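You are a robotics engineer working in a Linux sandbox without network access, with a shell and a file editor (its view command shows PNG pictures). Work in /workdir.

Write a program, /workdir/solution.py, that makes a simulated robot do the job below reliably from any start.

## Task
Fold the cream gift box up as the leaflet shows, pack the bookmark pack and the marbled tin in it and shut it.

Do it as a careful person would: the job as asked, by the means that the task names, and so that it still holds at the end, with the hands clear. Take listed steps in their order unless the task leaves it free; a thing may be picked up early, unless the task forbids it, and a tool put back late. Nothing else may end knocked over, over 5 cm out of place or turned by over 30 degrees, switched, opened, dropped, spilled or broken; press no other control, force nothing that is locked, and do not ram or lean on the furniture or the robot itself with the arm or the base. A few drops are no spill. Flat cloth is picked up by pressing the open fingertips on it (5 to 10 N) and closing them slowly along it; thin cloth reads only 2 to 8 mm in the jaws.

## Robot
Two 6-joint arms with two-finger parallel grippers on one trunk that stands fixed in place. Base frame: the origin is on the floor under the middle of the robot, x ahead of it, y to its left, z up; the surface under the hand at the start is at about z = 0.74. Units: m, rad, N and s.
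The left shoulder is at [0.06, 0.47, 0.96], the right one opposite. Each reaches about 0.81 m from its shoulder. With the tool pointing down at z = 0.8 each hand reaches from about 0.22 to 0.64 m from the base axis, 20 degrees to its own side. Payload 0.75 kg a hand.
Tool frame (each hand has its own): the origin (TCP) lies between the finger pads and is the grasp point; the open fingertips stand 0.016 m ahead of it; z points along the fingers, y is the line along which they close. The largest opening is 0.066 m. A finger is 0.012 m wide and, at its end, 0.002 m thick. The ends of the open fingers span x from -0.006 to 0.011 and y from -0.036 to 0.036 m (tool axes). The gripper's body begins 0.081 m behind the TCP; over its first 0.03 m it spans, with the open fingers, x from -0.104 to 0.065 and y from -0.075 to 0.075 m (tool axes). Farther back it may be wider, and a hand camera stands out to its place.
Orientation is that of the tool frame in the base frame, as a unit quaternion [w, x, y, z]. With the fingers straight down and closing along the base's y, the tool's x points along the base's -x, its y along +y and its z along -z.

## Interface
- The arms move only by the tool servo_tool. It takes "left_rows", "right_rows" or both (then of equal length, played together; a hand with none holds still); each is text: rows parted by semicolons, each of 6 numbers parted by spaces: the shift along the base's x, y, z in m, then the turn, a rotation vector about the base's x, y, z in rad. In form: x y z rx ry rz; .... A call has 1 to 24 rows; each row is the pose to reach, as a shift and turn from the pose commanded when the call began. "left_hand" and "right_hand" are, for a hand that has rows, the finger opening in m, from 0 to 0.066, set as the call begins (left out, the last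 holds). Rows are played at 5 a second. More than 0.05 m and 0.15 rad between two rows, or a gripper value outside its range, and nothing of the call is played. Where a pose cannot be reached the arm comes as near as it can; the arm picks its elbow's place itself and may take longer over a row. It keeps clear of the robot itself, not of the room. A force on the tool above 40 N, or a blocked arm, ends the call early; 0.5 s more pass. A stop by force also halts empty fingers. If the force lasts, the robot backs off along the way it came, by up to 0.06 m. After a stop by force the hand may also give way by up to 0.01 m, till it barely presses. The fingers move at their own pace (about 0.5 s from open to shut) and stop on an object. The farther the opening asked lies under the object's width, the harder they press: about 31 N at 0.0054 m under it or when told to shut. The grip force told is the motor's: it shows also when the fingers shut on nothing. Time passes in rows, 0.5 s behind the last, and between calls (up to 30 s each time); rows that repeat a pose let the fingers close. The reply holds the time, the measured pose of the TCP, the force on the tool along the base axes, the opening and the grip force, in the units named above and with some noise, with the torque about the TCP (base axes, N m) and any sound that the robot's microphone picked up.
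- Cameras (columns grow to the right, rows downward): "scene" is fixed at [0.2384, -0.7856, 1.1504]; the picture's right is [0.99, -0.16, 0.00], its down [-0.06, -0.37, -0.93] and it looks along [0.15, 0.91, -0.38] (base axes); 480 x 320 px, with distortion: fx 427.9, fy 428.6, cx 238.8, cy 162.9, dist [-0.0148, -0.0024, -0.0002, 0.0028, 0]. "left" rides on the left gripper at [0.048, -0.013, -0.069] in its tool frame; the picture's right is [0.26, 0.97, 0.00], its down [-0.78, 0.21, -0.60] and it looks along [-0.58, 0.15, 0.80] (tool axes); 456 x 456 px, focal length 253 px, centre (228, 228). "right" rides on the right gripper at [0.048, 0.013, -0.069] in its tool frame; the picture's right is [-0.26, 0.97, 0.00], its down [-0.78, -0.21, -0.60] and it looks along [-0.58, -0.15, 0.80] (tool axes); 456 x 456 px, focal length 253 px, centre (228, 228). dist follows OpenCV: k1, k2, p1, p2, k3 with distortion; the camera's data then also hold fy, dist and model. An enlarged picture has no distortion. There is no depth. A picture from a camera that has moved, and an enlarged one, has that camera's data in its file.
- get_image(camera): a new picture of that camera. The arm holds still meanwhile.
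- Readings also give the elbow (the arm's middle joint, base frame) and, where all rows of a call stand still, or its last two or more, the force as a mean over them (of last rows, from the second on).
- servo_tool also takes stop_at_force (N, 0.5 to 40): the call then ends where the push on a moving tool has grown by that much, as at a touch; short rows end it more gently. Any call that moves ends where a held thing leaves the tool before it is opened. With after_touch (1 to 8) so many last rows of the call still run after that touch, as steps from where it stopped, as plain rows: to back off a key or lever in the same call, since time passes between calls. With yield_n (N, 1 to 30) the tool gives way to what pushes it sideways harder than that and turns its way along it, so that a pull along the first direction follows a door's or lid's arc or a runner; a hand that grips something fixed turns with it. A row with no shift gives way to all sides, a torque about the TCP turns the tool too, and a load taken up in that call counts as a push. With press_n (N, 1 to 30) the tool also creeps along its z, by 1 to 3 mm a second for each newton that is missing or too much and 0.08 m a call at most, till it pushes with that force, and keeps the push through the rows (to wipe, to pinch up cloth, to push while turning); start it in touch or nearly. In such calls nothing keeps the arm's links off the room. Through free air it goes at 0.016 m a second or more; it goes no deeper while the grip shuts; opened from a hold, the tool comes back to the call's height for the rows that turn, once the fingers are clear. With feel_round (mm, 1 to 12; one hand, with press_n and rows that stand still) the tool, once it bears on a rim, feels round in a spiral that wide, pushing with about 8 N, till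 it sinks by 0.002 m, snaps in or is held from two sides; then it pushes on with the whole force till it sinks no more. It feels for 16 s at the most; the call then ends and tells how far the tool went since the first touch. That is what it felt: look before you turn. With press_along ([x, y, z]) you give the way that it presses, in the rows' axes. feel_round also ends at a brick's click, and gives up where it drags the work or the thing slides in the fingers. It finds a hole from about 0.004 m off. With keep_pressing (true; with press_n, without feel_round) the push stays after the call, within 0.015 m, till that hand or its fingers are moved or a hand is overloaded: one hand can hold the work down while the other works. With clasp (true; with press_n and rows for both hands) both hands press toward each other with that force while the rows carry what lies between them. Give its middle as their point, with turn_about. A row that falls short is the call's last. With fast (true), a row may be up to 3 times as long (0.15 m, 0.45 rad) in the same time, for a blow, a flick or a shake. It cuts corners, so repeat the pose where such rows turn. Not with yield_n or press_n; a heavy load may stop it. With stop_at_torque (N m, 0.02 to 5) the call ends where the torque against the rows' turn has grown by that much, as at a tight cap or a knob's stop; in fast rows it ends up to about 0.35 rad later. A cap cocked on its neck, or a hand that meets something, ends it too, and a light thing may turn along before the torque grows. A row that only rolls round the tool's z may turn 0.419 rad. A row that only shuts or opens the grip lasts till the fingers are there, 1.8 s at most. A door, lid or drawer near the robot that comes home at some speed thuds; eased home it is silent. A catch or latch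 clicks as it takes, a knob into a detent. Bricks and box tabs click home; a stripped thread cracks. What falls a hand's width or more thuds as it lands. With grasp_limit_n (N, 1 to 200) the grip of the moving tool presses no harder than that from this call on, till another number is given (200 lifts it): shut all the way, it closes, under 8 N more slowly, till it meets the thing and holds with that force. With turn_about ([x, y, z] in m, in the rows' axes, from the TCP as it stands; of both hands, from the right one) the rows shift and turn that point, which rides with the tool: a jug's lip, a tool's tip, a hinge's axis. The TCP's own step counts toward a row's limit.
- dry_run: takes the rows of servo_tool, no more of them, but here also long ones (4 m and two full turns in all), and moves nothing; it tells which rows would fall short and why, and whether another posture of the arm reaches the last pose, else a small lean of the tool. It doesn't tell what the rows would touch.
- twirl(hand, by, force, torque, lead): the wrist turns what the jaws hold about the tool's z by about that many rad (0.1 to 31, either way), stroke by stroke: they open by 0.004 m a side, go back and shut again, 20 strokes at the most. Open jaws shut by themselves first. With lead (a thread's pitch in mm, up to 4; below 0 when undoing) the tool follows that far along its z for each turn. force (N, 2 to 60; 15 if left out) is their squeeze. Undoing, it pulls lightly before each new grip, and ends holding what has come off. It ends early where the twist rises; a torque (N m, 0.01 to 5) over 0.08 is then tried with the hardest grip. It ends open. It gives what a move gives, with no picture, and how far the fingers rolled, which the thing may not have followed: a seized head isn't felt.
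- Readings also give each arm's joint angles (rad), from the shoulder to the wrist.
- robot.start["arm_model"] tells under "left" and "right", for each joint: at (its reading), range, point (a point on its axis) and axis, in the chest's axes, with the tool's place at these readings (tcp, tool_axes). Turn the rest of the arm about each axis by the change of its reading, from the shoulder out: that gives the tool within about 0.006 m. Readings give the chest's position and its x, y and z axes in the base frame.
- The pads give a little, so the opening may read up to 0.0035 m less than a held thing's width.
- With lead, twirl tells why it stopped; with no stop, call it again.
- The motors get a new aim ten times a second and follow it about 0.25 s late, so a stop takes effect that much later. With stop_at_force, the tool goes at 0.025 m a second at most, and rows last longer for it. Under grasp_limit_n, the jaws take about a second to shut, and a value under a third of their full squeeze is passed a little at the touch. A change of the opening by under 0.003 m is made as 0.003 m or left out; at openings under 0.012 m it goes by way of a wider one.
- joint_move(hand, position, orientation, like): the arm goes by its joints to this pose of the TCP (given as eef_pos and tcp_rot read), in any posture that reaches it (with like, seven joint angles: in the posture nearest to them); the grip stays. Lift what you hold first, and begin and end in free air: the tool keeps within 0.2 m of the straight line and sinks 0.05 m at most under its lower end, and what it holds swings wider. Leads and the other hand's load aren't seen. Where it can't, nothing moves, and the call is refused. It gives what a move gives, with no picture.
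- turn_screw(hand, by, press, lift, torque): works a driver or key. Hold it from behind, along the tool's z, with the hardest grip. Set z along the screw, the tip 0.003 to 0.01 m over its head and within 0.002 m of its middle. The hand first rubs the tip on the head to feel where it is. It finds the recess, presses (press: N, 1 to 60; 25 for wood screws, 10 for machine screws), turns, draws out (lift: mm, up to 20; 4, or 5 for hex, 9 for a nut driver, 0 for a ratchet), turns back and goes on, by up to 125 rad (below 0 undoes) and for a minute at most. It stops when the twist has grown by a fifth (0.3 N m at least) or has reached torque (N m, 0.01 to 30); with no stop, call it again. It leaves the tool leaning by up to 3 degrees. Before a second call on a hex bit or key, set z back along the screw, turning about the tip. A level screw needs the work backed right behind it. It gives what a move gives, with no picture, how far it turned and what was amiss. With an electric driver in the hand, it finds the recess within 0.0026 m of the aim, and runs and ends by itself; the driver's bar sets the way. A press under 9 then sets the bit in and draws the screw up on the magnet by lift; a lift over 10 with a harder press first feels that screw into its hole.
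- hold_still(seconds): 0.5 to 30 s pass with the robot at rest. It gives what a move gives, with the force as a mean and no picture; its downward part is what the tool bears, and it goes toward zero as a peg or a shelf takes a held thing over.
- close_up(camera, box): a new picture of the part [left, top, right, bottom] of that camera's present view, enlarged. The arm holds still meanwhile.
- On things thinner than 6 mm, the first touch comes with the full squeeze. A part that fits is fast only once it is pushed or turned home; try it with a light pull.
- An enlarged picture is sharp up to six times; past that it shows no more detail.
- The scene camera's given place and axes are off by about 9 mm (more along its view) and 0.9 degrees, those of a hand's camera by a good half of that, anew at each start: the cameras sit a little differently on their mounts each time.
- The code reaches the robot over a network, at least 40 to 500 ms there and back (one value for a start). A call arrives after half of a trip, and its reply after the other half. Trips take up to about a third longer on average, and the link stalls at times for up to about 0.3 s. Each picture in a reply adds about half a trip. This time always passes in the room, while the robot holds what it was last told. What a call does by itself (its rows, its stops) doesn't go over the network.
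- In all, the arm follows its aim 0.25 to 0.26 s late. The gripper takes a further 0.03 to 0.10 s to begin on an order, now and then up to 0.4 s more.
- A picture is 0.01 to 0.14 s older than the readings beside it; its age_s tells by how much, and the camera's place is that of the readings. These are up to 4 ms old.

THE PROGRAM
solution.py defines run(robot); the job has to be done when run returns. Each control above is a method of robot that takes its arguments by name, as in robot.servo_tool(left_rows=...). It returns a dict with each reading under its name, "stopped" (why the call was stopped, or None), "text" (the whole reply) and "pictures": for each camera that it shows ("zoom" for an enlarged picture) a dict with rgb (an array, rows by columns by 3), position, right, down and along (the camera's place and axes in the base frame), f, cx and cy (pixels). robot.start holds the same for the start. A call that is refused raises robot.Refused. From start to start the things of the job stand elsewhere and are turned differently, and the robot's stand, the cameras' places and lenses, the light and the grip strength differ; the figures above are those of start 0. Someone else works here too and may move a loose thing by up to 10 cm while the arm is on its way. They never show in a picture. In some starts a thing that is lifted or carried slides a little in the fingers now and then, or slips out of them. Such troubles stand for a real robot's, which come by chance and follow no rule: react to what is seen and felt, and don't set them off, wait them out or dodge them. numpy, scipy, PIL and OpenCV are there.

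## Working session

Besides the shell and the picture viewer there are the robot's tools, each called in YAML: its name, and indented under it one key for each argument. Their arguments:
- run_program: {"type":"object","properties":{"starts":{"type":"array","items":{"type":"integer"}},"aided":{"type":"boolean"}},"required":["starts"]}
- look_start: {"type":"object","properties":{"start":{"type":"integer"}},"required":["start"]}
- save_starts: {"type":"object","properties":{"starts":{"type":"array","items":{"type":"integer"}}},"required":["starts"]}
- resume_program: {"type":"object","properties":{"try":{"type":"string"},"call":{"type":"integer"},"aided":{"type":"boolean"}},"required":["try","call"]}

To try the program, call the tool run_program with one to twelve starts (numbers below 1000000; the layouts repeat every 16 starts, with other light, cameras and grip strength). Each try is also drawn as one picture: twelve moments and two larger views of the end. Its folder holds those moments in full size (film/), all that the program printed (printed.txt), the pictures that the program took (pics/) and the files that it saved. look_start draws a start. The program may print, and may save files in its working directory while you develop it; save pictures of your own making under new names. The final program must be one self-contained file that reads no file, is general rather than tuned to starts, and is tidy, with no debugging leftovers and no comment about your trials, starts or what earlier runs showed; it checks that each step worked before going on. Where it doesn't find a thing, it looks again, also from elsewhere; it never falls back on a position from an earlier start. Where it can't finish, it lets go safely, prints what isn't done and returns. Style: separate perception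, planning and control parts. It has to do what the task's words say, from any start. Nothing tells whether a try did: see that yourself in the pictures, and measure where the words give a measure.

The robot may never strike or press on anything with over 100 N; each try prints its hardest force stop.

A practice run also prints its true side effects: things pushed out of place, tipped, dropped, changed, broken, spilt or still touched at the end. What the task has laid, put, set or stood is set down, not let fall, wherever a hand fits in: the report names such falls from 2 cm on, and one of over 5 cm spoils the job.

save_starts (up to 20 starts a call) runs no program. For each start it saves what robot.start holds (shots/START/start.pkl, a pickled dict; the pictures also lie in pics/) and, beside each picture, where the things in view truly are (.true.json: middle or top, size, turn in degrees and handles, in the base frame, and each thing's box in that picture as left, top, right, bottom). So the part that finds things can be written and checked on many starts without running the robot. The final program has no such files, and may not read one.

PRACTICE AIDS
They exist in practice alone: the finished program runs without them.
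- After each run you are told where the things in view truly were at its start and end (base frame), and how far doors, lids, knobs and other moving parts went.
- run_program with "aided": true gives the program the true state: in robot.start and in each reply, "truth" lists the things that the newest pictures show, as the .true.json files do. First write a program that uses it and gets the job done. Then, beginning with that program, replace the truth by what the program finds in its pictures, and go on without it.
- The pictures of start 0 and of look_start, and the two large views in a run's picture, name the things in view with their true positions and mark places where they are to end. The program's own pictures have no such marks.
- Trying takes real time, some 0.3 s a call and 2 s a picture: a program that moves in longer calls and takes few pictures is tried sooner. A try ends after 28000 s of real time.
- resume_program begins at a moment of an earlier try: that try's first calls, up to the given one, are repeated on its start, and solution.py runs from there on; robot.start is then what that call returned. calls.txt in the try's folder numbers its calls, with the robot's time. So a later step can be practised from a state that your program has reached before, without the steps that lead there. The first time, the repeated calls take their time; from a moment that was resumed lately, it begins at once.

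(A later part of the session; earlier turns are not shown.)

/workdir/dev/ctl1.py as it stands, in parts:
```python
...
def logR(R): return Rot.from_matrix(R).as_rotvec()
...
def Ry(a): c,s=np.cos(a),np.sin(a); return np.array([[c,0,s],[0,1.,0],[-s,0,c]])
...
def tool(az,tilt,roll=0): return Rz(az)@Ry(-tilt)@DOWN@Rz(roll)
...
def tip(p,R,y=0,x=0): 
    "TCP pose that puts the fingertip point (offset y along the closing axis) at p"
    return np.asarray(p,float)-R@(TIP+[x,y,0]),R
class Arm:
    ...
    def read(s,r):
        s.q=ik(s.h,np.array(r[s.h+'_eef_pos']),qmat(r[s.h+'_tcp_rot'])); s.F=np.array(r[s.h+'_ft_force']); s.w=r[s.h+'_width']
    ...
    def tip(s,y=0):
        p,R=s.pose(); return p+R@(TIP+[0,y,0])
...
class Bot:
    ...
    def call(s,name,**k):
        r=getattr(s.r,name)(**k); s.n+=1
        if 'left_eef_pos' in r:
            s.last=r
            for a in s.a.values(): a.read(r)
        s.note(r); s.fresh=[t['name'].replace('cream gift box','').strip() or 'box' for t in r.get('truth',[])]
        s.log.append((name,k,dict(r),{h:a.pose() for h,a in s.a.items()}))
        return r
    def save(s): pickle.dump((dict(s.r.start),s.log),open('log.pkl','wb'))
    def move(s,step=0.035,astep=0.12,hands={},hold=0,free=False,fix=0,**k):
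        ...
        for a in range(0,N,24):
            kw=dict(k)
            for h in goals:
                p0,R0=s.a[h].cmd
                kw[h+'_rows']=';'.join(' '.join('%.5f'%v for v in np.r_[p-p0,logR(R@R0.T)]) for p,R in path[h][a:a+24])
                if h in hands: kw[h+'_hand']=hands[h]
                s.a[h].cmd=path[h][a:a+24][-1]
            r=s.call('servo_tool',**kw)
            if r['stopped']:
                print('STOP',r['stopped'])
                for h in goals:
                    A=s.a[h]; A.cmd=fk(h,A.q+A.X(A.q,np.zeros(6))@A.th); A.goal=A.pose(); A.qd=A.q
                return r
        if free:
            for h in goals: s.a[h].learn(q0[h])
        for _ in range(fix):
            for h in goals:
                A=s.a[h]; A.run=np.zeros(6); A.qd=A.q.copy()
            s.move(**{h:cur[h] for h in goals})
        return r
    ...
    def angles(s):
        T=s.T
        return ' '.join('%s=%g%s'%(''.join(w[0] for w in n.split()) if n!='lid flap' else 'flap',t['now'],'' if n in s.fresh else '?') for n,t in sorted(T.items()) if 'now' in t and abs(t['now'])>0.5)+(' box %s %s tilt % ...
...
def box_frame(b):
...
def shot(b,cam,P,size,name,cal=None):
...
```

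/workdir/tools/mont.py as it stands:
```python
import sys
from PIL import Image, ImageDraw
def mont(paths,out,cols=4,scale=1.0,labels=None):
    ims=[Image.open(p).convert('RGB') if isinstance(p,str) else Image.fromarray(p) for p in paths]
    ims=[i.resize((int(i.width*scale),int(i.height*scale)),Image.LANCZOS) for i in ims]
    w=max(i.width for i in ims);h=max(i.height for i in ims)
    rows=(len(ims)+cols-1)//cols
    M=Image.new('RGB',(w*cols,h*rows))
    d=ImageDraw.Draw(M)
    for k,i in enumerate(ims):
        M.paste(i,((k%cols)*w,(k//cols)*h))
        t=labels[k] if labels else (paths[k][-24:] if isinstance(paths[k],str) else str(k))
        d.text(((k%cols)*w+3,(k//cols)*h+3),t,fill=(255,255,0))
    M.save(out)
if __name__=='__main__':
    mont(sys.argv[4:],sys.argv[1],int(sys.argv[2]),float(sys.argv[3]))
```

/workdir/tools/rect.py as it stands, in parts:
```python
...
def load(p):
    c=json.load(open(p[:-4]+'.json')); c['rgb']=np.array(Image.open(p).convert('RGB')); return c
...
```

View /workdir/tmp/m.png

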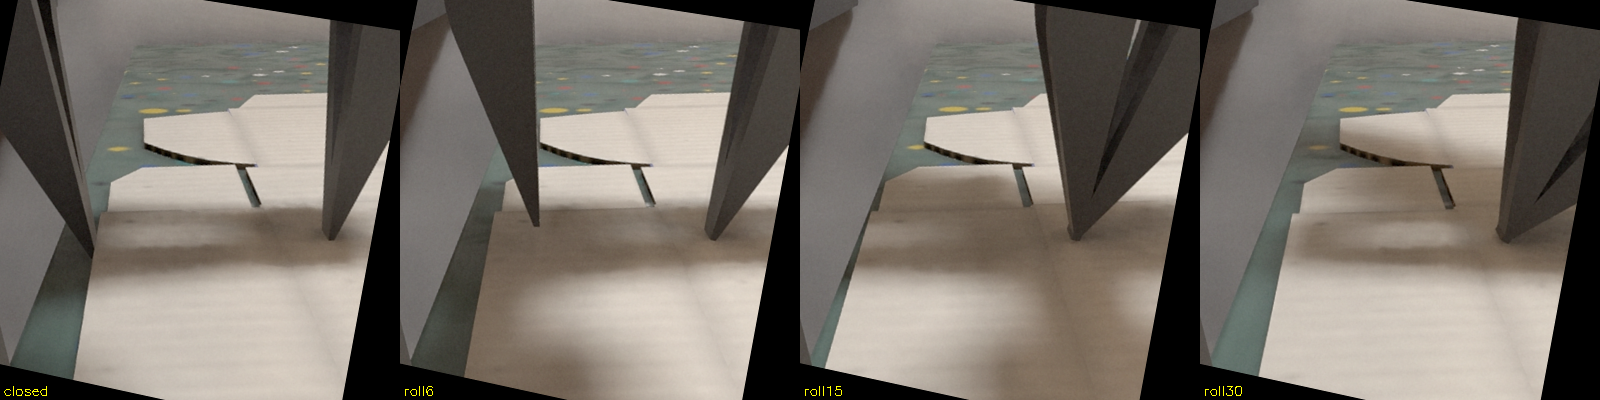

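```bash
cd /workdir; cat > dev/e4.py <<'E'
def run(robot):
    b=Bot(robot)
    b.a['left'].dq=np.array([0.8745,0.3423,-0.5602,-1.666,1.2834,4.716])*D
    b.a['right'].dq=np.array([0.3089,-0.0764,0.0818,-0.076,-0.795,3.1295])*D
    b.call('get_image',camera='scene')
    C,Y=box_frame(b)
    W=lambda x,y,z: C+Y@np.array([x,y,z])/1000
    def loc(p): return np.round(Y.T@(p-C)*1000,1)
    def show(tag,h): 
        w=b.a[h].w; print(tag,'A',loc(b.a[h].tip(w/2)),'B',loc(b.a[h].tip(-w/2)),b.a[h].F,'w',w,b.last[h+'_finger_force'],b.angles())
    try:
      h='left'
      R=Y@tool(-90*D,0)
      b.move(left=tip(W(-110,30,60),R),right=tip(W(-105,-120,35),tool(90*D,35*D)),free=True)
      for F,dep,amax in ((7,-5,20),(12,-8,20),(18,-12,20),(14,-10,35)):
        C,Y=box_frame(b)
        A=0.033
        Rr=lambda a: Y@Ry(a*D)@Y.T@R
        b.move(left=tip(W(-77,30,8),Rr(-2.5),A),step=0.02)
        b.move(left=tip(W(-77,30,dep),Rr(-2.5),A),step=0.005); show('press',h)
        b.move(left=tip(W(-77,30,dep),Rr(-2.5),.03),hands={h:0.0},hold=3,grasp_limit_n=F); show('close',h)
        w=b.a[h].w
        b.move(left=[tip(W(-77,30,dep),Rr(a),w/2) for a in np.arange(2,amax+1,3)]); show('roll',h)
        if b.T['left side']['now']>10:
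            shot(b,'right',W(-115,30,15),0.05,'roll')
            b.call('hold_still',seconds=2); show('hold',h)
        b.move(left=tip(W(-77,30,0),Rr(amax),A),hands={h:0.066},hold=2); show('open',h)
        b.move(left=tip(W(-85,30,60),R,A),hands={h:0.066},free=True); show('up',h)
        if b.T['left side']['now']>5: break
    finally: b.save()
E
cat dev/ctl1.py dev/e4.py > solution.py
```

```text
(no output)
```

run_program:
  starts: [12]
  aided: true

```text
start 12: the program ran to its end; ended at 23 s after 16 calls; force stops 0; side effects: none; picture: runs/009_start12/film.png
truly, at the start (base frame, m): cream gift box middle [0.387, 0.029, 0.741], turned 2.0 degrees; bookmark pack middle [0.295, -0.261, 0.749], turned -161.0 degrees; cream gift box inside top [0.387, 0.031, 0.743], turned 2.0 degrees; marbled tin middle [0.39, -0.251, 0.75], turned 44.0 degrees; cream gift box back wall middle [0.384, 0.119, 0.741], turned to -0.0 degrees (shut 90.0, open 0.0); cream gift box left back ear middle [0.269, 0.115, 0.741], turned to 0.0 degrees (shut 90.0, open 0.0); cream gift box left side middle [0.272, 0.026, 0.741], turned to 0.0 degrees (shut 90.0, open 0.0); cream gift box lid middle [0.382, 0.204, 0.741], turned to -0.0 degrees (shut 90.0, open 0.0); cream gift box left lid wing middle [0.277, 0.204, 0.741], turned to 0.0 degrees (shut 90.0, open 0.0); cream gift box front wall middle [0.389, -0.061, 0.741], turned to -0.0 degrees (shut 90.0, open 0.0); cream gift box right back ear middle [0.499, 0.122, 0.741], turned to 0.0 degrees (shut 90.0, open 0.0); cream gift box left front ear middle [0.274, -0.067, 0.741], turned to -0.0 degrees (shut 90.0, open 0.0); cream gift box right side middle [0.502, 0.032, 0.741], turned to 0.0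 degrees (shut 90.0, open 0.0); cream gift box inner wall middle [0.391, -0.115, 0.741], turned to 0.0 degrees (shut 90.0, open 0.0); cream gift box wall top middle [0.39, -0.088, 0.741], turned to -0.0 degrees (shut 90.0, open 0.0); cream gift box right lid wing middle [0.486, 0.21, 0.741], turned to 0.0 degrees (shut 90.0, open 0.0)
truly, at the end (base frame, m): cream gift box middle [0.394, 0.026, 0.741], turned 3.0 degrees; bookmark pack middle [0.295, -0.261, 0.749], turned -161.0 degrees; cream gift box inside top [0.394, 0.028, 0.743], turned 3.0 degrees; marbled tin middle [0.39, -0.251, 0.75], turned 44.0 degrees; cream gift box left front ear middle [0.284, -0.072, 0.745], turned to -0.0 degrees (shut 90.0, open 0.0); cream gift box left side middle [0.279, 0.021, 0.745], turned to 9.2 degrees (shut 90.0, open 0.0); cream gift box left back ear middle [0.275, 0.11, 0.745], turned to 0.2 degrees (shut 90.0, open 0.0); cream gift box wall top middle [0.4, -0.091, 0.742], turned to -0.0 degrees (shut 90.0, open 0.0); cream gift box inner wall middle [0.402, -0.117, 0.742], turned to -0.0 degrees (shut 90.0, open 0.0); cream gift box front wall middle [0.399, -0.064, 0.742], turned to 0.3 degrees (shut 90.0, open 0.0); cream gift box back wall middle [0.39, 0.117, 0.741], turned to 0.0 degrees (shut 90.0, open 0.0); cream gift box left lid wing middle [0.281, 0.199, 0.742], turned to 0.0 degrees (shut 90.0, open 0.0); cream gift box lid middle [0.385, 0.201, 0.741], turned to -0.0 degrees (shut 90.0, open 0.0); cream gift box right front ear middle [0.514, -0.06, 0.742], turned to 0.3 degrees (shut 90.0, open 0.0); cream gift box right side middle [0.509, 0.032, 0.742], turned to 0.1 degrees (shut 90.0, open 0.0); cream gift box right back ear middle [0.504, 0.122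, 0.742], turned to 0.1 degrees (shut 90.0, open 0.0)
truly, parts that move: cream gift box back wall turns from 90 (shut) to 0 (open) degrees: -0 at the start, -0 to 0.2 on the way, 0 at the end; cream gift box left back ear turns from 90 (shut) to 0 (open) degrees: 0 at the start, 0 to 0.2 on the way, 0.2 at the end; cream gift box left side turns from 90 (shut) to 0 (open) degrees: 0 at the start, 0 to 29 on the way, 9.2 at the end; cream gift box lid turns from 90 (shut) to 0 (open) degrees: -0 at the start, -0.2 to -0 on the way, -0 at the end; cream gift box left lid wing turns from 90 (shut) to 0 (open) degrees: 0 at the start, 0 to 0 on the way, 0 at the end; cream gift box front wall turns from 90 (shut) to 0 (open) degrees: -0 at the start, -0 to 0.4 on the way, 0.3 at the end; cream gift box right back ear turns from 90 (shut) to 0 (open) degrees: 0 at the start, 0 to 0.1 on the way, 0.1 at the end; cream gift box left front ear turns from 90 (shut) to 0 (open) degrees: -0 at the start, -0 to -0 on the way, -0 at the end
press A [-77.2  30.5   2.3] B [-143.1   31.1   -0.7] [-3.2  7.7 20.1] w 0.0659 0.1  box [0.387, 0.029, 0.741] 2.0 tilt 0
close A [-78.4  27.6   1.9] B [-139.1   28.3   -0.8] [-7.5 13.1 17.7] w 0.0608 7.1  box [0.386, 0.026, 0.741] 2.0 tilt 0
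roll A [-81.4  27.2   2.9] B [-124.2   27.4   18.5] [-4.1  5.1  5.8] w 0.0456 0.1  box [0.384, 0.026, 0.741] 2.0 tilt 0
open A [-80.   28.2   2.7] B [-141.4   28.6   25.7] [  7.  -11.   -3.3] w 0.0655 0.1  box [0.385, 0.026, 0.741] 2.0 tilt 0
up A [-87.3  27.9  59.7] B [-152.8   28.9   60.1] [  5.1 -11.4  -3.1] w 0.0655 0.1  box [0.385, 0.027, 0.741] 2.0 tilt 0
press A [-77.6  30.    2.3] B [-143.4   31.1   -0.8] [-3.   7.8 25.6] w 0.0659 1.5  box [0.385, 0.027, 0.741] 2.0 tilt 0
close A [-79.   26.2   2. ] B [-138.2   27.3   -0.8] [-4.7  7.9 21.2] w 0.0593 9.6  box [0.385, 0.024, 0.741] 2.0 tilt 0
roll A [-79.7  24.2   2.5] B [-131.6   24.9   21.8] [-6.   7.6 14.9] w 0.0554 6.6 ls=29 box [0.387, 0.023, 0.741] 3.0 tilt 0
hold A [-89.9  22.2   2.8] B [-131.5   22.8   18.5] [-5.8  5.5 11.5] w 0.0445 9.6 ls=24.2 box [0.389, 0.022, 0.741] 3.0 tilt 0
open A [-83.7  26.7   3. ] B [-145.4   27.2   26.3] [  6.3 -11.4  -3.7] w 0.0659 0.1 ls=9.2 box [0.394, 0.026, 0.741] 3.0 tilt 0
up A [-86.6  28.9  58.8] B [-152.5   29.6   59. ] [  5.7 -11.1  -4.6] w 0.0659 0.0 ls=9.2 box [0.394, 0.026, 0.741] 3.0 tilt 0
```

```bash
cd /workdir; cat >> dev/ctl1.py <<'E'
import copy
_call=Bot.call
def call2(s,name,**k):
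    r=_call(s,name,**k); s.states=getattr(s,'states',{}); s.states[s.n]=copy.deepcopy(({h:a.__dict__ for h,a in s.a.items()},s.T,s.fresh)); return r
Bot.call=call2
def save2(s): pickle.dump((dict(s.r.start),s.log),open('log.pkl','wb')); pickle.dump(getattr(s,'states',{}),open('states.pkl','wb')); print('calls',s.n)
Bot.save=save2
def restore(robot,run,n):
    b=Bot(robot); st=pickle.load(open('/workdir/runs/%s/states.pkl'%run,'rb'))
    d,b.T,b.fresh=st[n]; b.n=n; b.states={k:v for k,v in st.items() if k<=n}
    for h in d: b.a[h].__dict__.update(d[h]); b.a[h].read(robot.start)
    b.scene=pickle.load(open('/workdir/shots/%d/start.pkl'%int(run.split('start')[1].split('_')[0]),'rb'))['pictures']['scene']
    return b
E
cat > dev/e4.py <<'E'
def run(robot):
    import os; print(os.getcwd(), os.path.exists('/workdir/dev/e4.py'))
    b=Bot(robot)
    b.a['left'].dq=np.array([0.8745,0.3423,-0.5602,-1.666,1.2834,4.716])*D
    b.a['right'].dq=np.array([0.3089,-0.0764,0.0818,-0.076,-0.795,3.1295])*D
    b.call('get_image',camera='scene')
    C,Y=box_frame(b)
    W=lambda x,y,z: C+Y@np.array([x,y,z])/1000
    def loc(p): return np.round(Y.T@(p-C)*1000,1)
    def show(tag,h): 
        w=b.a[h].w; print(tag,'A',loc(b.a[h].tip(w/2)),'B',loc(b.a[h].tip(-w/2)),'w',w,b.last[h+'_finger_force'],b.angles())
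    try:
      h='left'
      R=Y@tool(-90*D,0)
      b.move(left=tip(W(-110,10,60),R),right=tip(W(-105,-160,35),tool(90*D,35*D)),free=True)
      A=0.033
      Rr=lambda a: Y@Ry(a*D)@Y.T@R
      for F,dep,amax in ((14,-10,26),(10,-8,26),(8,-6,20)):
        C,Y=box_frame(b)
        b.move(left=tip(W(-77,10,8),Rr(-2.5),A),step=0.02)
        b.move(left=tip(W(-77,10,dep),Rr(-2.5),A),step=0.005)
        b.move(left=tip(W(-77,10,dep),Rr(-2.5),.03),hands={h:0.0},hold=3,grasp_limit_n=F); show('close',h)
        w=b.a[h].w
        b.move(left=[tip(W(-77,10,dep),Rr(a),w/2) for a in np.arange(2,amax+1,4)]); show('roll',h)
        b.move(left=tip(W(-77,10,0),Rr(amax),A),hands={h:0.066},hold=2); show('open',h)
        b.move(left=tip(W(-80,10,20),R,A),hands={h:0.066},free=True)
      C,Y=box_frame(b)
      b.move(left=tip(W(-94,10,8),Rr(-15),0.015),hands={h:0.066}); show('pre',h)
      b.move(left=tip(W(-91.5,10,6),Rr(-15)),hands={h:0.0},hold=4,grasp_limit_n=25); show('pinch',h)
      shot(b,'right',W(-100,10,25),0.06,'pinch')
      for a,t in ((0,0),(0,5),(15,0),(30,0),(30,5),(40,0)):
        hp=W(-91.5,10,1.4); Q=Y@Ry(a*D)@Y.T
        b.move(left=tip(hp+Q@[0,0,0.008],Rr(a)),hands={h:0.0},hold=2); show('tilt%d'%a,h)
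        if t: b.call('hold_still',seconds=t); show('hold',h)
        if a==30 and not t: shot(b,'right',W(-100,10,25),0.06,'tilt')
        Q=Y@Ry((a-20)*D)@Y.T
        b.move(left=tip(hp+Q@[0,0,0.012],Rr(a-20)),hands={h:0.04},hold=2); show('   open',h)
        b.move(left=tip(hp+Q@[0,0,0.008],Rr(a-20)),hands={h:0.0},hold=3)
      b.move(left=tip(hp+Q@[0,0,0.012],Rr(a-20)),hands={h:0.04},hold=2)
      b.call('hold_still',seconds=20); show('20s',h)
    finally: b.save()
E
cat dev/ctl1.py dev/e4.py > solution.py
```

```text
(no output)
```

run_program:
  starts: [12]
  aided: true

```text
start 12: the program ran to its end; ended at 96 s after 46 calls; force stops 0; side effects: none; picture: runs/010_start12/film.png
truly, at the start (base frame, m): cream gift box middle [0.387, 0.029, 0.741], turned 2.0 degrees; bookmark pack middle [0.295, -0.261, 0.749], turned -161.0 degrees; cream gift box inside top [0.387, 0.031, 0.743], turned 2.0 degrees; marbled tin middle [0.39, -0.251, 0.75], turned 44.0 degrees; cream gift box back wall middle [0.384, 0.119, 0.741], turned to -0.0 degrees (shut 90.0, open 0.0); cream gift box left back ear middle [0.269, 0.115, 0.741], turned to 0.0 degrees (shut 90.0, open 0.0); cream gift box left side middle [0.272, 0.026, 0.741], turned to 0.0 degrees (shut 90.0, open 0.0); cream gift box lid middle [0.382, 0.204, 0.741], turned to -0.0 degrees (shut 90.0, open 0.0); cream gift box left lid wing middle [0.277, 0.204, 0.741], turned to 0.0 degrees (shut 90.0, open 0.0); cream gift box front wall middle [0.389, -0.061, 0.741], turned to -0.0 degrees (shut 90.0, open 0.0); cream gift box right back ear middle [0.499, 0.122, 0.741], turned to 0.0 degrees (shut 90.0, open 0.0); cream gift box left front ear middle [0.274, -0.067, 0.741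], turned to -0.0 degrees (shut 90.0, open 0.0); cream gift box right side middle [0.502, 0.032, 0.741], turned to 0.0 degrees (shut 90.0, open 0.0); cream gift box inner wall middle [0.391, -0.115, 0.741], turned to 0.0 degrees (shut 90.0, open 0.0); cream gift box wall top middle [0.39, -0.088, 0.741], turned to -0.0 degrees (shut 90.0, open 0.0); cream gift box right lid wing middle [0.486, 0.21, 0.741], turned to 0.0 degrees (shut 90.0, open 0.0)
truly, at the end (base frame, m): cream gift box middle [0.486, 0.025, 0.742], turned 4.0 degrees; bookmark pack middle [0.295, -0.261, 0.749], turned -161.0 degrees; cream gift box inside top [0.486, 0.027, 0.743], turned 4.0 degrees; marbled tin middle [0.39, -0.251, 0.75], turned 44.0 degrees; cream gift box left side middle [0.372, 0.017, 0.747], turned to 13.9 degrees (shut 90.0, open 0.0); cream gift box left back ear middle [0.366, 0.107, 0.748], turned to 0.9 degrees (shut 90.0, open 0.0); cream gift box left front ear middle [0.379, -0.075, 0.748], turned to 0.8 degrees (shut 90.0, open 0.0); cream gift box left lid wing middle [0.369, 0.196, 0.742], turned to 1.4 degrees (shut 90.0, open 0.0); cream gift box back wall middle [0.479, 0.115, 0.742], turned to 0.0 degrees (shut 90.0, open 0.0); cream gift box front wall middle [0.492, -0.065, 0.742], turned to 0.3 degrees (shut 90.0, open 0.0); cream gift box wall top middle [0.494, -0.091, 0.742], turned to -0.0 degrees (shut 90.0, open 0.0); cream gift box inner wall middle [0.496, -0.118, 0.742], turned to -0.0 degrees (shut 90.0, open 0.0); cream gift box lid middle [0.473, 0.2, 0.742], turned to -0.0 degrees (shut 90.0, open 0.0); cream gift box right side middle [0.601, 0.034, 0.742], turned to 0.2 degrees (shut 90.0, open 0.0); cream gift box right back ear middle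 [0.594, 0.123, 0.742], turned to 0.1 degrees (shut 90.0, open 0.0); cream gift box lid flap middle [0.468, 0.281, 0.742], turned to 0.0 degrees (shut 90.0, open 0.0)
truly, parts that move: cream gift box back wall turns from 90 (shut) to 0 (open) degrees: -0 at the start, -0 to 1.1 on the way, 0 at the end; cream gift box left back ear turns from 90 (shut) to 0 (open) degrees: 0 at the start, 0 to 0.9 on the way, 0.9 at the end; cream gift box left side turns from 90 (shut) to 0 (open) degrees: 0 at the start, 0 to 45 on the way, 13.9 at the end; cream gift box lid turns from 90 (shut) to 0 (open) degrees: -0 at the start, -0.2 to -0 on the way, -0 at the end; cream gift box left lid wing turns from 90 (shut) to 0 (open) degrees: 0 at the start, 0 to 1.4 on the way, 1.4 at the end; cream gift box front wall turns from 90 (shut) to 0 (open) degrees: -0 at the start, -0 to 0.5 on the way, 0.3 at the end; cream gift box right back ear turns from 90 (shut) to 0 (open) degrees: 0 at the start, 0 to 0.1 on the way, 0.1 at the end; cream gift box left front ear turns from 90 (shut) to 0 (open) degrees: -0 at the start, -0 to 0.8 on the way, 0.8 at the end
18.2 box [0.397, 0.027, 0.741] 3.0 tilt 0
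close A [-79.2   6.8   1.9] B [-136.     8.6   -0.8] w 0.0569 9.3 ls=18.1 box [0.397, 0.026, 0.741] 2.0 tilt 0
roll A [-82.7   5.8   2.6] B [-129.3    7.1   18.2] w 0.0491 5.2 ls=44.4 box [0.398, 0.026, 0.741] 3.0 tilt 0
open A [-77.7   8.4   4.6] B [-139.4   10.    27.6] w 0.0659 0.0 ls=19.2 box [0.403, 0.024, 0.741] 3.0 tilt 0
pre A [-78.3   7.7  16.8] B [-141.8   11.4   -0.3] w 0.0659 0.1 ls=19.2 box [0.403, 0.024, 0.741] 3.0 tilt 0
pinch A [-83.    8.2   8.7] B [-104.1    8.7    3.3] w 0.0218 20.0 ls=20.4 box [0.43, 0.029, 0.741] 4.0 tilt 0
tilt0 A [-81.   7.  16.] B [-99.3   7.4  16.1] w 0.0183 20.0 ls=39.1 box [0.431, 0.027, 0.741] 4.0 tilt 0
   open A [-77.9   9.3  20.2] B [-114.9   10.5    6.7] w 0.0394 0.1 ls=19.8 box [0.432, 0.027, 0.742] 4.0 tilt 0
tilt0 A [-81.7   5.4  21.3] B [-94.6   5.7  21.2] w 0.0129 23.8 ls=39.9 box [0.436, 0.023, 0.741] 4.0 tilt 0
hold A [-81.7   5.   21.3] B [-94.6   5.3  21.3] w 0.0129 24.2 ls=39.8 box [0.436, 0.023, 0.741] 4.0 tilt 0
   open A [-77.4   8.6  20.1] B [-114.8   10.     6.5] w 0.0398 0.1 ls=19.5 box [0.437, 0.023, 0.742] 4.0 tilt 0
STOP stopped in row 8 (left hand): the held thing left the tool; the commanded pose is now the measured one
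tilt15 A [-92.6   7.3  12.3] B [-92.6   7.3  12.3] w 0.0 0.0 ls=14.2 box [0.442, 0.019, 0.741] 3.0 tilt 0
   open A [-72.1   9.9  12.3] B [-112.1   10.9    8.8] w 0.0402 0.1 llw=0.7 ls=14.8 box [0.455, 0.021, 0.741] 3.0 tilt 0
tilt30 A [-90.9   9.    8. ] B [-90.9   9.    8. ] w 0.0 13.7 llw=0.9 ls=7.7 box [0.45, 0.019, 0.743] 3.0 tilt 1
   open A [-68.4  10.5   8.7] B [-108.    11.6   15.5] w 0.0402 0.1 lbe=0.9 llw=1.4 ls=8.7 box [0.469, 0.024, 0.742] 4.0 tilt 0
tilt30 A [-90.4  10.1   7.4] B [-90.4  10.1   7.4] w 0.0 7.0 lbe=0.9 llw=1.4 ls=7.3 box [0.451, 0.02, 0.743] 3.0 tilt 1
hold A [-90.3  10.    7.5] B [-90.3  10.    7.5] w 0.0 7.2 lbe=0.9 llw=1.4 ls=7.3 box [0.451, 0.02, 0.743] 3.0 tilt 1
   open A [-68.9  10.5   7.9] B [-108.5   11.5   14.5] w 0.0402 0.0 lbe=0.9 lfe=0.8 llw=1.4 ls=7.2 box [0.472, 0.024, 0.742] 4.0 tilt 0
tilt40 A [-87.7  10.8   5.8] B [-87.7  10.8   5.8] w 0.0 18.2 lbe=0.9 lfe=0.8 llw=1.4 ls=14 box [0.469, 0.023, 0.742] 3.0 tilt 0
   open A [-69.2  11.9   3.2] B [-107.    12.7   16.9] w 0.0402 0.1 lbe=0.9 lfe=0.8 llw=1.4 ls=13.9 box [0.486, 0.025, 0.742] 4.0 tilt 0
20s A [-65.2  10.2   9.7] B [-103.1   11.    23.2] w 0.0402 0.1 lbe=0.9 lfe=0.8 llw=1.4 ls=13.9 box [0.486, 0.025, 0.742] 4.0 tilt 0
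calls 46
```

```bash
cd /workdir; d=$(ls -d runs/* | tail -1); head -9 $d/printed.txt; cp $d/shots.png tmp/m.png
```

```text
/workdir/runs/010_start12 True
close A [-77.6   6.1   2.1] B [-137.2    7.1   -0.7] w 0.0597 11.1  box [0.387, 0.026, 0.741] 2.0 tilt 0
roll A [-85.    5.1   2.8] B [-121.     5.4   20.7] w 0.0402 0.1 ls=10.7 box [0.388, 0.025, 0.741] 3.0 tilt 0
open A [-81.7   7.1   2.9] B [-140.5    7.9   32.7] w 0.0659 0.1 ls=10.7 box [0.391, 0.027, 0.741] 2.0 tilt 0
close A [-78.8   6.2   1.9] B [-137.6    7.8   -1. ] w 0.0589 8.0 ls=10.6 box [0.392, 0.026, 0.741] 2.0 tilt 0
roll A [-82.2   5.1   2.7] B [-127.4    6.1   24.9] w 0.0503 4.0 ls=45 box [0.394, 0.025, 0.741] 3.0 tilt 0
open A [-81.9   8.3   3.1] B [-140.7    8.6   32.9] w 0.0659 0.1 ls=18.2 box [0.397, 0.027, 0.741] 3.0 tilt 0
close A [-79.2   6.8   1.9] B [-136.     8.6   -0.8] w 0.0569 9.3 ls=18.1 box [0.397, 0.026, 0.741] 2.0 tilt 0
roll A [-82.7   5.8   2.6] B [-129.3    7.1   18.2] w 0.0491 5.2 ls=44.4 box [0.398, 0.026, 0.741] 3.0 tilt 0
```

View /workdir/tmp/m.png

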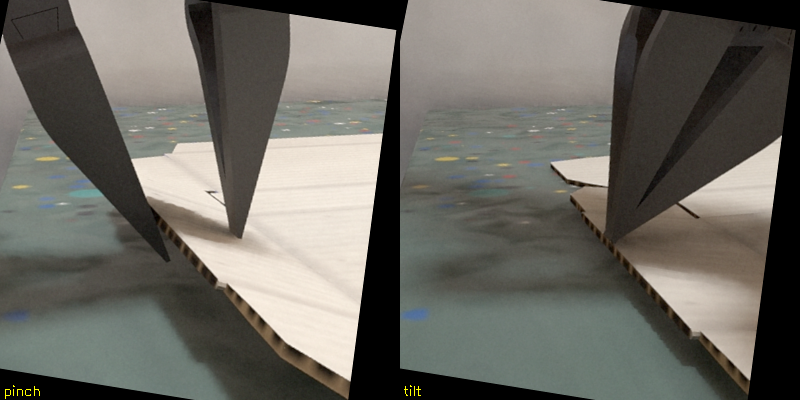

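```bash
cd /workdir; cat > dev/e5.py <<'E'
def run(robot):
    b=restore(robot,'010_start12',20)
    C,Y=box_frame(b)
    W=lambda x,y,z: C+Y@np.array([x,y,z])/1000
    def loc(p): return np.round(Y.T@(p-C)*1000,1)
    def show(tag,h='left'): print(tag,loc(b.a[h].tip()),b.a[h].F,b.angles())
    try:
      R=Y@tool(-90*D,0); Rr=lambda a: Y@Ry(a*D)@Y.T@R
      Rh=tool(100*D,35*D)
      b.move(left=[tip(W(-113,20,70),R),tip(W(-150,20,60),Rr(-25))],right=[tip(W(10,-100,60),Rh),tip(W(10,-40,15),Rh)],hands={'right':0.0},free=True)
      b.move(left=tip(W(-150,20,8),Rr(-25)),right=tip(W(10,-40,-12),Rh),hands={'left':0.0},hold=2); show('held','right')
      C,Y=box_frame(b)
      def arc(a,r=30,off=3): return W(-91.5-r*np.cos(a*D)-off*np.sin(a*D),20,max(6,1.4+r*np.sin(a*D)-off*np.cos(a*D)))
      for amax,t in ((60,0),(90,0),(90,10),(90,0),(120,0),(150,0),(172,0),(172,5)):
        b.move(left=[tip(arc(a),Rr(-25)) for a in np.linspace(15,amax,10)]); show('push %d'%amax)
        if t: b.call('hold_still',seconds=t); show('hold')
        b.move(left=[tip(arc(a,30,3+8*(a<amax)),Rr(-25)) for a in np.linspace(amax,15,8)]); show('    back')
        if t: b.call('hold_still',seconds=t); show('    hold')
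    finally: b.save()
E
cat dev/ctl1.py dev/e5.py > solution.py
```

```text
(no output)
```

resume_program:
  try: "010_start12"
  call: 20
  aided: true

```text
start 12: the program ran to its end; ended at 103 s after 22 calls; force stops 0; side effects: keepsake is still touched; picture: runs/011_start12/film.png
truly, at the start (base frame, m): cream gift box middle [0.387, 0.029, 0.741], turned 2.0 degrees; bookmark pack middle [0.295, -0.261, 0.749], turned -161.0 degrees; cream gift box inside top [0.387, 0.031, 0.743], turned 2.0 degrees; marbled tin middle [0.39, -0.251, 0.75], turned 44.0 degrees; cream gift box back wall middle [0.384, 0.119, 0.741], turned to -0.0 degrees (shut 90.0, open 0.0); cream gift box left back ear middle [0.269, 0.115, 0.741], turned to 0.0 degrees (shut 90.0, open 0.0); cream gift box left side middle [0.272, 0.026, 0.741], turned to 0.0 degrees (shut 90.0, open 0.0); cream gift box lid middle [0.382, 0.204, 0.741], turned to -0.0 degrees (shut 90.0, open 0.0); cream gift box left lid wing middle [0.277, 0.204, 0.741], turned to 0.0 degrees (shut 90.0, open 0.0); cream gift box front wall middle [0.389, -0.061, 0.741], turned to -0.0 degrees (shut 90.0, open 0.0); cream gift box right back ear middle [0.499, 0.122, 0.741], turned to 0.0 degrees (shut 90.0, open 0.0); cream gift box left front ear middle [0.274, -0.067, 0.741], turned to -0.0 degrees (shut 90.0, open 0.0); cream gift box right side middle [0.502, 0.032, 0.741], turned to 0.0 degrees (shut 90.0, open 0.0); cream gift box inner wall middle [0.391, -0.115, 0.741], turned to 0.0 degrees (shut 90.0, open 0.0); cream gift box wall top middle [0.39, -0.088, 0.741], turned to -0.0 degrees (shut 90.0, open 0.0); cream gift box right lid wing middle [0.486, 0.21, 0.741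], turned to 0.0 degrees (shut 90.0, open 0.0)
truly, at the end (base frame, m): cream gift box middle [0.405, 0.029, 0.741], turned 3.0 degrees; bookmark pack middle [0.295, -0.261, 0.749], turned -161.0 degrees; cream gift box inside top [0.405, 0.031, 0.743], turned 3.0 degrees; marbled tin middle [0.39, -0.251, 0.75], turned 44.0 degrees; cream gift box front wall middle [0.41, -0.061, 0.742], turned to 0.2 degrees (shut 90.0, open 0.0); cream gift box left side middle [0.291, 0.023, 0.749], turned to 19.1 degrees (shut 90.0, open 0.0); cream gift box wall top middle [0.412, -0.088, 0.742], turned to -0.0 degrees (shut 90.0, open 0.0); cream gift box inner wall middle [0.414, -0.114, 0.742], turned to -0.0 degrees (shut 90.0, open 0.0); cream gift box left back ear middle [0.286, 0.112, 0.749], turned to 0.1 degrees (shut 90.0, open 0.0); cream gift box right front ear middle [0.525, -0.056, 0.742], turned to 0.3 degrees (shut 90.0, open 0.0); cream gift box right side middle [0.52, 0.036, 0.742], turned to 0.1 degrees (shut 90.0, open 0.0); cream gift box left front ear middle [0.297, -0.07, 0.749], turned to -0.0 degrees (shut 90.0, open 0.0); cream gift box back wall middle [0.4, 0.119, 0.741], turned to 0.0 degrees (shut 90.0, open 0.0); cream gift box right back ear middle [0.515, 0.125, 0.742], turned to 0.1 degrees (shut 90.0, open 0.0); cream gift box left lid wing middle [0.29, 0.201, 0.742], turned to 0.0 degrees (shut 90.0, open 0.0); cream gift box lid middle [0.395, 0.204, 0.741], turned to -0.0 degrees (shut 90.0, open 0.0)
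truly, parts that move: cream gift box back wall turns from 90 (shut) to 0 (open) degrees: -0 at the start, -0 to 0.1 on the way, 0 at the end; cream gift box left back ear turns from 90 (shut) to 0 (open) degrees: 0 at the start, 0 to 0.2 on the way, 0.1 at the end; cream gift box left side turns from 90 (shut) to 0 (open) degrees: 0 at the start, 0 to 45 on the way, 19.1 at the end; cream gift box lid turns from 90 (shut) to 0 (open) degrees: -0 at the start, -0.2 to -0 on the way, -0 at the end; cream gift box left lid wing turns from 90 (shut) to 0 (open) degrees: 0 at the start, 0 to 0 on the way, 0 at the end; cream gift box front wall turns from 90 (shut) to 0 (open) degrees: -0 at the start, -0 to 0.4 on the way, 0.2 at the end; cream gift box right back ear turns from 90 (shut) to 0 (open) degrees: 0 at the start, 0 to 0.1 on the way, 0.1 at the end; cream gift box left front ear turns from 90 (shut) to 0 (open) degrees: -0 at the start, -0 to -0 on the way, -0 at the end
held [ 12.5 -36.4   7.2] [-8.1 -8.1  7.6] ls=19.2 box [0.404, 0.027, 0.741] 3.0 tilt 0
push 60 [-108.4    8.5   84.8] [ 1.  -0.4 -5.5] ls=19.2 box [0.404, 0.027, 0.741] 3.0 tilt 0
    back [-117.5   18.1   64.3] [ 0.9 -0.9  3.3] ls=19.2 box [0.404, 0.028, 0.741] 3.0 tilt 0
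push 90 [-94.4  10.9  87.9] [-2.5  6.7  1.4] ls=19.2 box [0.404, 0.028, 0.741] 3.0 tilt 0
    back [-117.3   18.2   65. ] [ 0.6 -0.6  3.1] ls=19.2 box [0.404, 0.028, 0.741] 3.0 tilt 0
push 90 [-93.5  11.5  88.3] [-2.6  4.8  1.6] ls=19.2 box [0.404, 0.028, 0.741] 3.0 tilt 0
hold [-93.5  11.2  87.6] [-1.8  3.5  2.3] ls=19.2 box [0.405, 0.029, 0.741] 3.0 tilt 0
    back [-116.8   18.4   64.3] [ 1.1 -1.5  4.3] ls=19.2 box [0.405, 0.029, 0.741] 3.0 tilt 0
    hold [-117.8   19.5   62.2] [ 0.  -0.1  2.8] ls=19.2 box [0.405, 0.029, 0.741] 3.0 tilt 0
push 90 [-93.1  11.3  89. ] [-1.6  3.6  2.6] ls=19.2 box [0.405, 0.029, 0.741] 3.0 tilt 0
    back [-117.1   17.6   64.9] [ 0.3 -1.8  4.5] ls=19.2 box [0.405, 0.029, 0.741] 3.0 tilt 0
push 120 [-77.7  17.6  84.8] [-4.5  9.5  0.6] ls=19.2 box [0.405, 0.029, 0.741] 3.0 tilt 0
    back [-116.9   17.9   65.3] [ 0.5 -1.9  3.8] ls=19.2 box [0.405, 0.029, 0.741] 3.0 tilt 0
push 150 [-61.5  18.4  77.5] [-3.6  8.7  1.8] ls=19.2 box [0.405, 0.029, 0.741] 3.0 tilt 0
    back [-117.1   18.3   64.6] [ 1.7 -2.   3.7] ls=19.2 box [0.405, 0.029, 0.741] 3.0 tilt 0
push 172 [-56.6  18.7  67.8] [-3.6  7.2  3.1] ls=19.2 box [0.405, 0.029, 0.741] 3.0 tilt 0
    back [-117.7   18.7   64.4] [ 0.3 -1.4  4.4] ls=19.2 box [0.405, 0.029, 0.741] 3.0 tilt 0
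push 172 [-56.8  18.9  66.6] [-3.7  8.8  2.8] ls=19.2 box [0.405, 0.029, 0.741] 3.0 tilt 0
hold [-56.1  18.1  66.8] [-2.5  5.5  2.9] ls=19.2 box [0.405, 0.029, 0.741] 3.0 tilt 0
    back [-116.4   18.    64.6] [ 1.1 -2.1  2.1] ls=19.2 box [0.405, 0.029, 0.741] 3.0 tilt 0
    hold [-116.8   18.7   63.2] [-0.5 -0.1  3.5] ls=19.1 box [0.405, 0.029, 0.741] 3.0 tilt 0
calls 42
```

```bash
cd /workdir; python3 - <<'E'
import pickle
st,log=pickle.load(open('runs/011_start12/log.pkl','rb'))
import re
for l in log[:4]:
    print([x for x in l[2]['text'].split('\n') if not re.match(r'(left_|right_|chest|time)',x)], l[2]['left_eef_pos'], l[2]['left_joint angles'])
E
python3 tools/mont.py tmp/m.png 2 1.5 runs/011_start12/film/05* runs/011_start12/film/11*
```

```text
["left hand out of reach, approached as far as the arm can: row 9 (row 9: the arm would meet the robot's body; short by 0.01 m and 0.052 rad)", "left joints allow a turn about the tool's z of: [0.175, 0.0]", "right joints allow a turn about the tool's z of: [4.712, -1.396]"] [0.2451, 0.0281, 0.8169] [1.335, 0.572, 0.0, 1.642, -0.518, 0.888, 0.176]
["left hand out of reach, approached as far as the arm can: row 1 (row 1: the arm would meet the robot's body; short by 0.027 m and 0.017 rad)", "left joints allow a turn about the tool's z of: [3.142, -2.793]", "right joints allow a turn about the tool's z of: [4.712, -1.396]"] [0.2456, 0.0284, 0.8167] [1.335, 0.572, 0.0, 1.644, -0.524, 0.885, 0.178]
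["left joints allow a turn about the tool's z of: [2.967, -2.967]"] [0.286, 0.0222, 0.8419] [1.241, 0.552, 0.0, 1.574, -0.459, 0.887, 0.026]
["left joints allow a turn about the tool's z of: [3.142, -2.793]"] [0.2758, 0.0305, 0.8211] [1.272, 0.576, 0.0, 1.62, -0.524, 0.873, 0.117]
```

View /workdir/tmp/m.png

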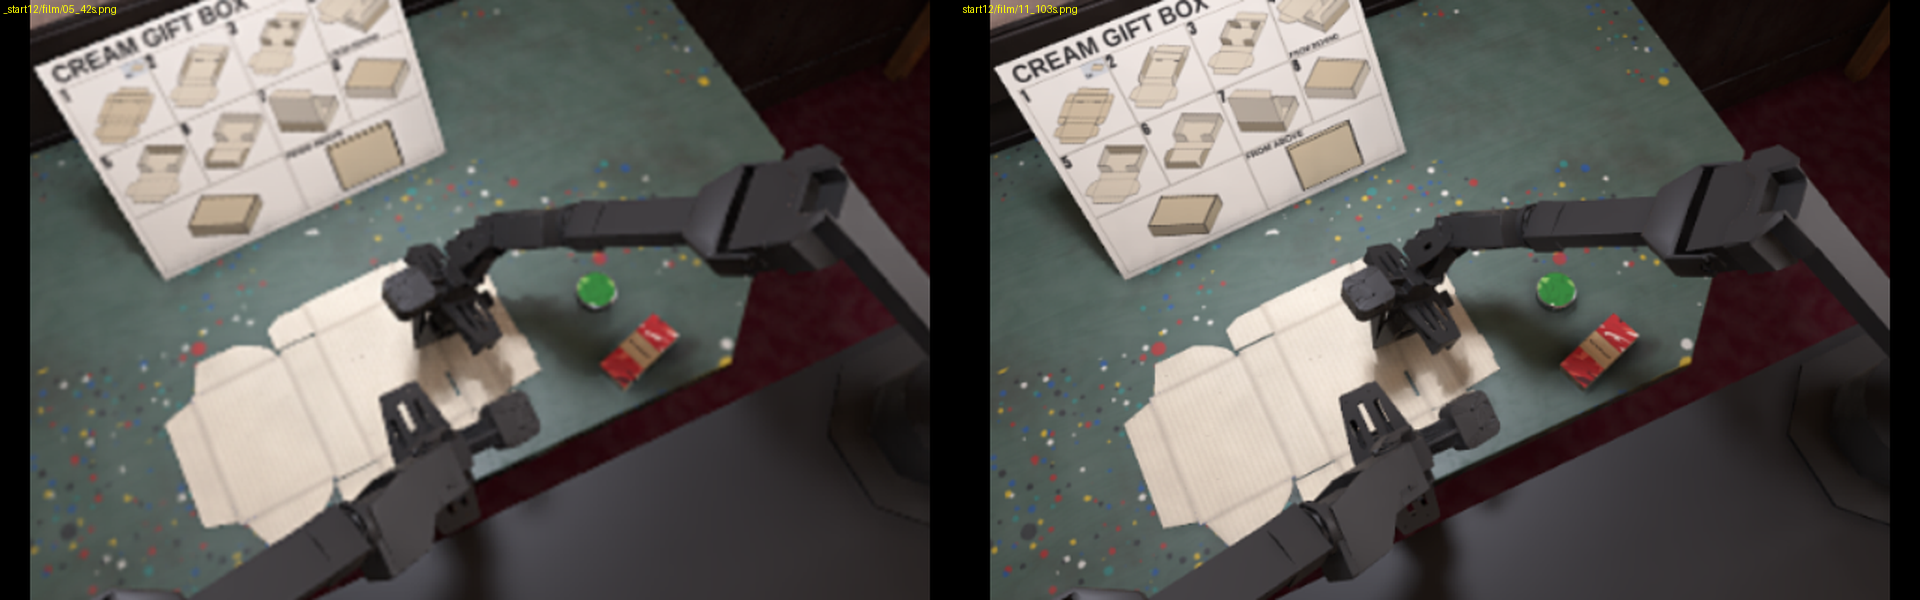

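```bash
cd /workdir; python3 - <<'E'
s=open('dev/ctl1.py').read()
s=s.replace("""            if r['stopped']:
                print('STOP',r['stopped'])
                for h in goals:
""","""            short=[l for l in r['text'].split('\\n') if 'out of reach' in l]
            if r['stopped'] or short:
                print('STOP',r['stopped'],short)
                for h in goals:
                    if not r['stopped'] and not any(l.startswith(h) for l in short): continue
""")
open('dev/ctl1.py','w').write(s)
s=open('dev/e5.py').read()
s=s.replace("Rr(-25)","Rr(0)").replace("W(-150,","W(-145,").replace("r=30,off=3","r=36,off=3").replace("arc(a,30,","arc(a,36,")
s=s.replace("""      b.move(left=[tip(W(-113""","""      def dry(h,p,R):
        p0,R0=b.a[h].cmd
        return robot.dry_run(**{h+'_rows':' '.join('%.5f'%v for v in np.r_[p+[0,0,.12]-p0,logR(R@R0.T)])+';'+' '.join('%.5f'%v for v in np.r_[p-p0,logR(R@R0.T)])})
      print(dry('left',*tip([0.2,0.1,0.745],R)))
      b.move(left=[tip(W(-113""")
s=s.replace("tip(W(10,-40,-12),Rh)","tip(W(10,-40,-18),Rh)")
open('dev/e5.py','w').write(s)
E
cat dev/ctl1.py dev/e5.py > solution.py
```

```text
(no output)
```

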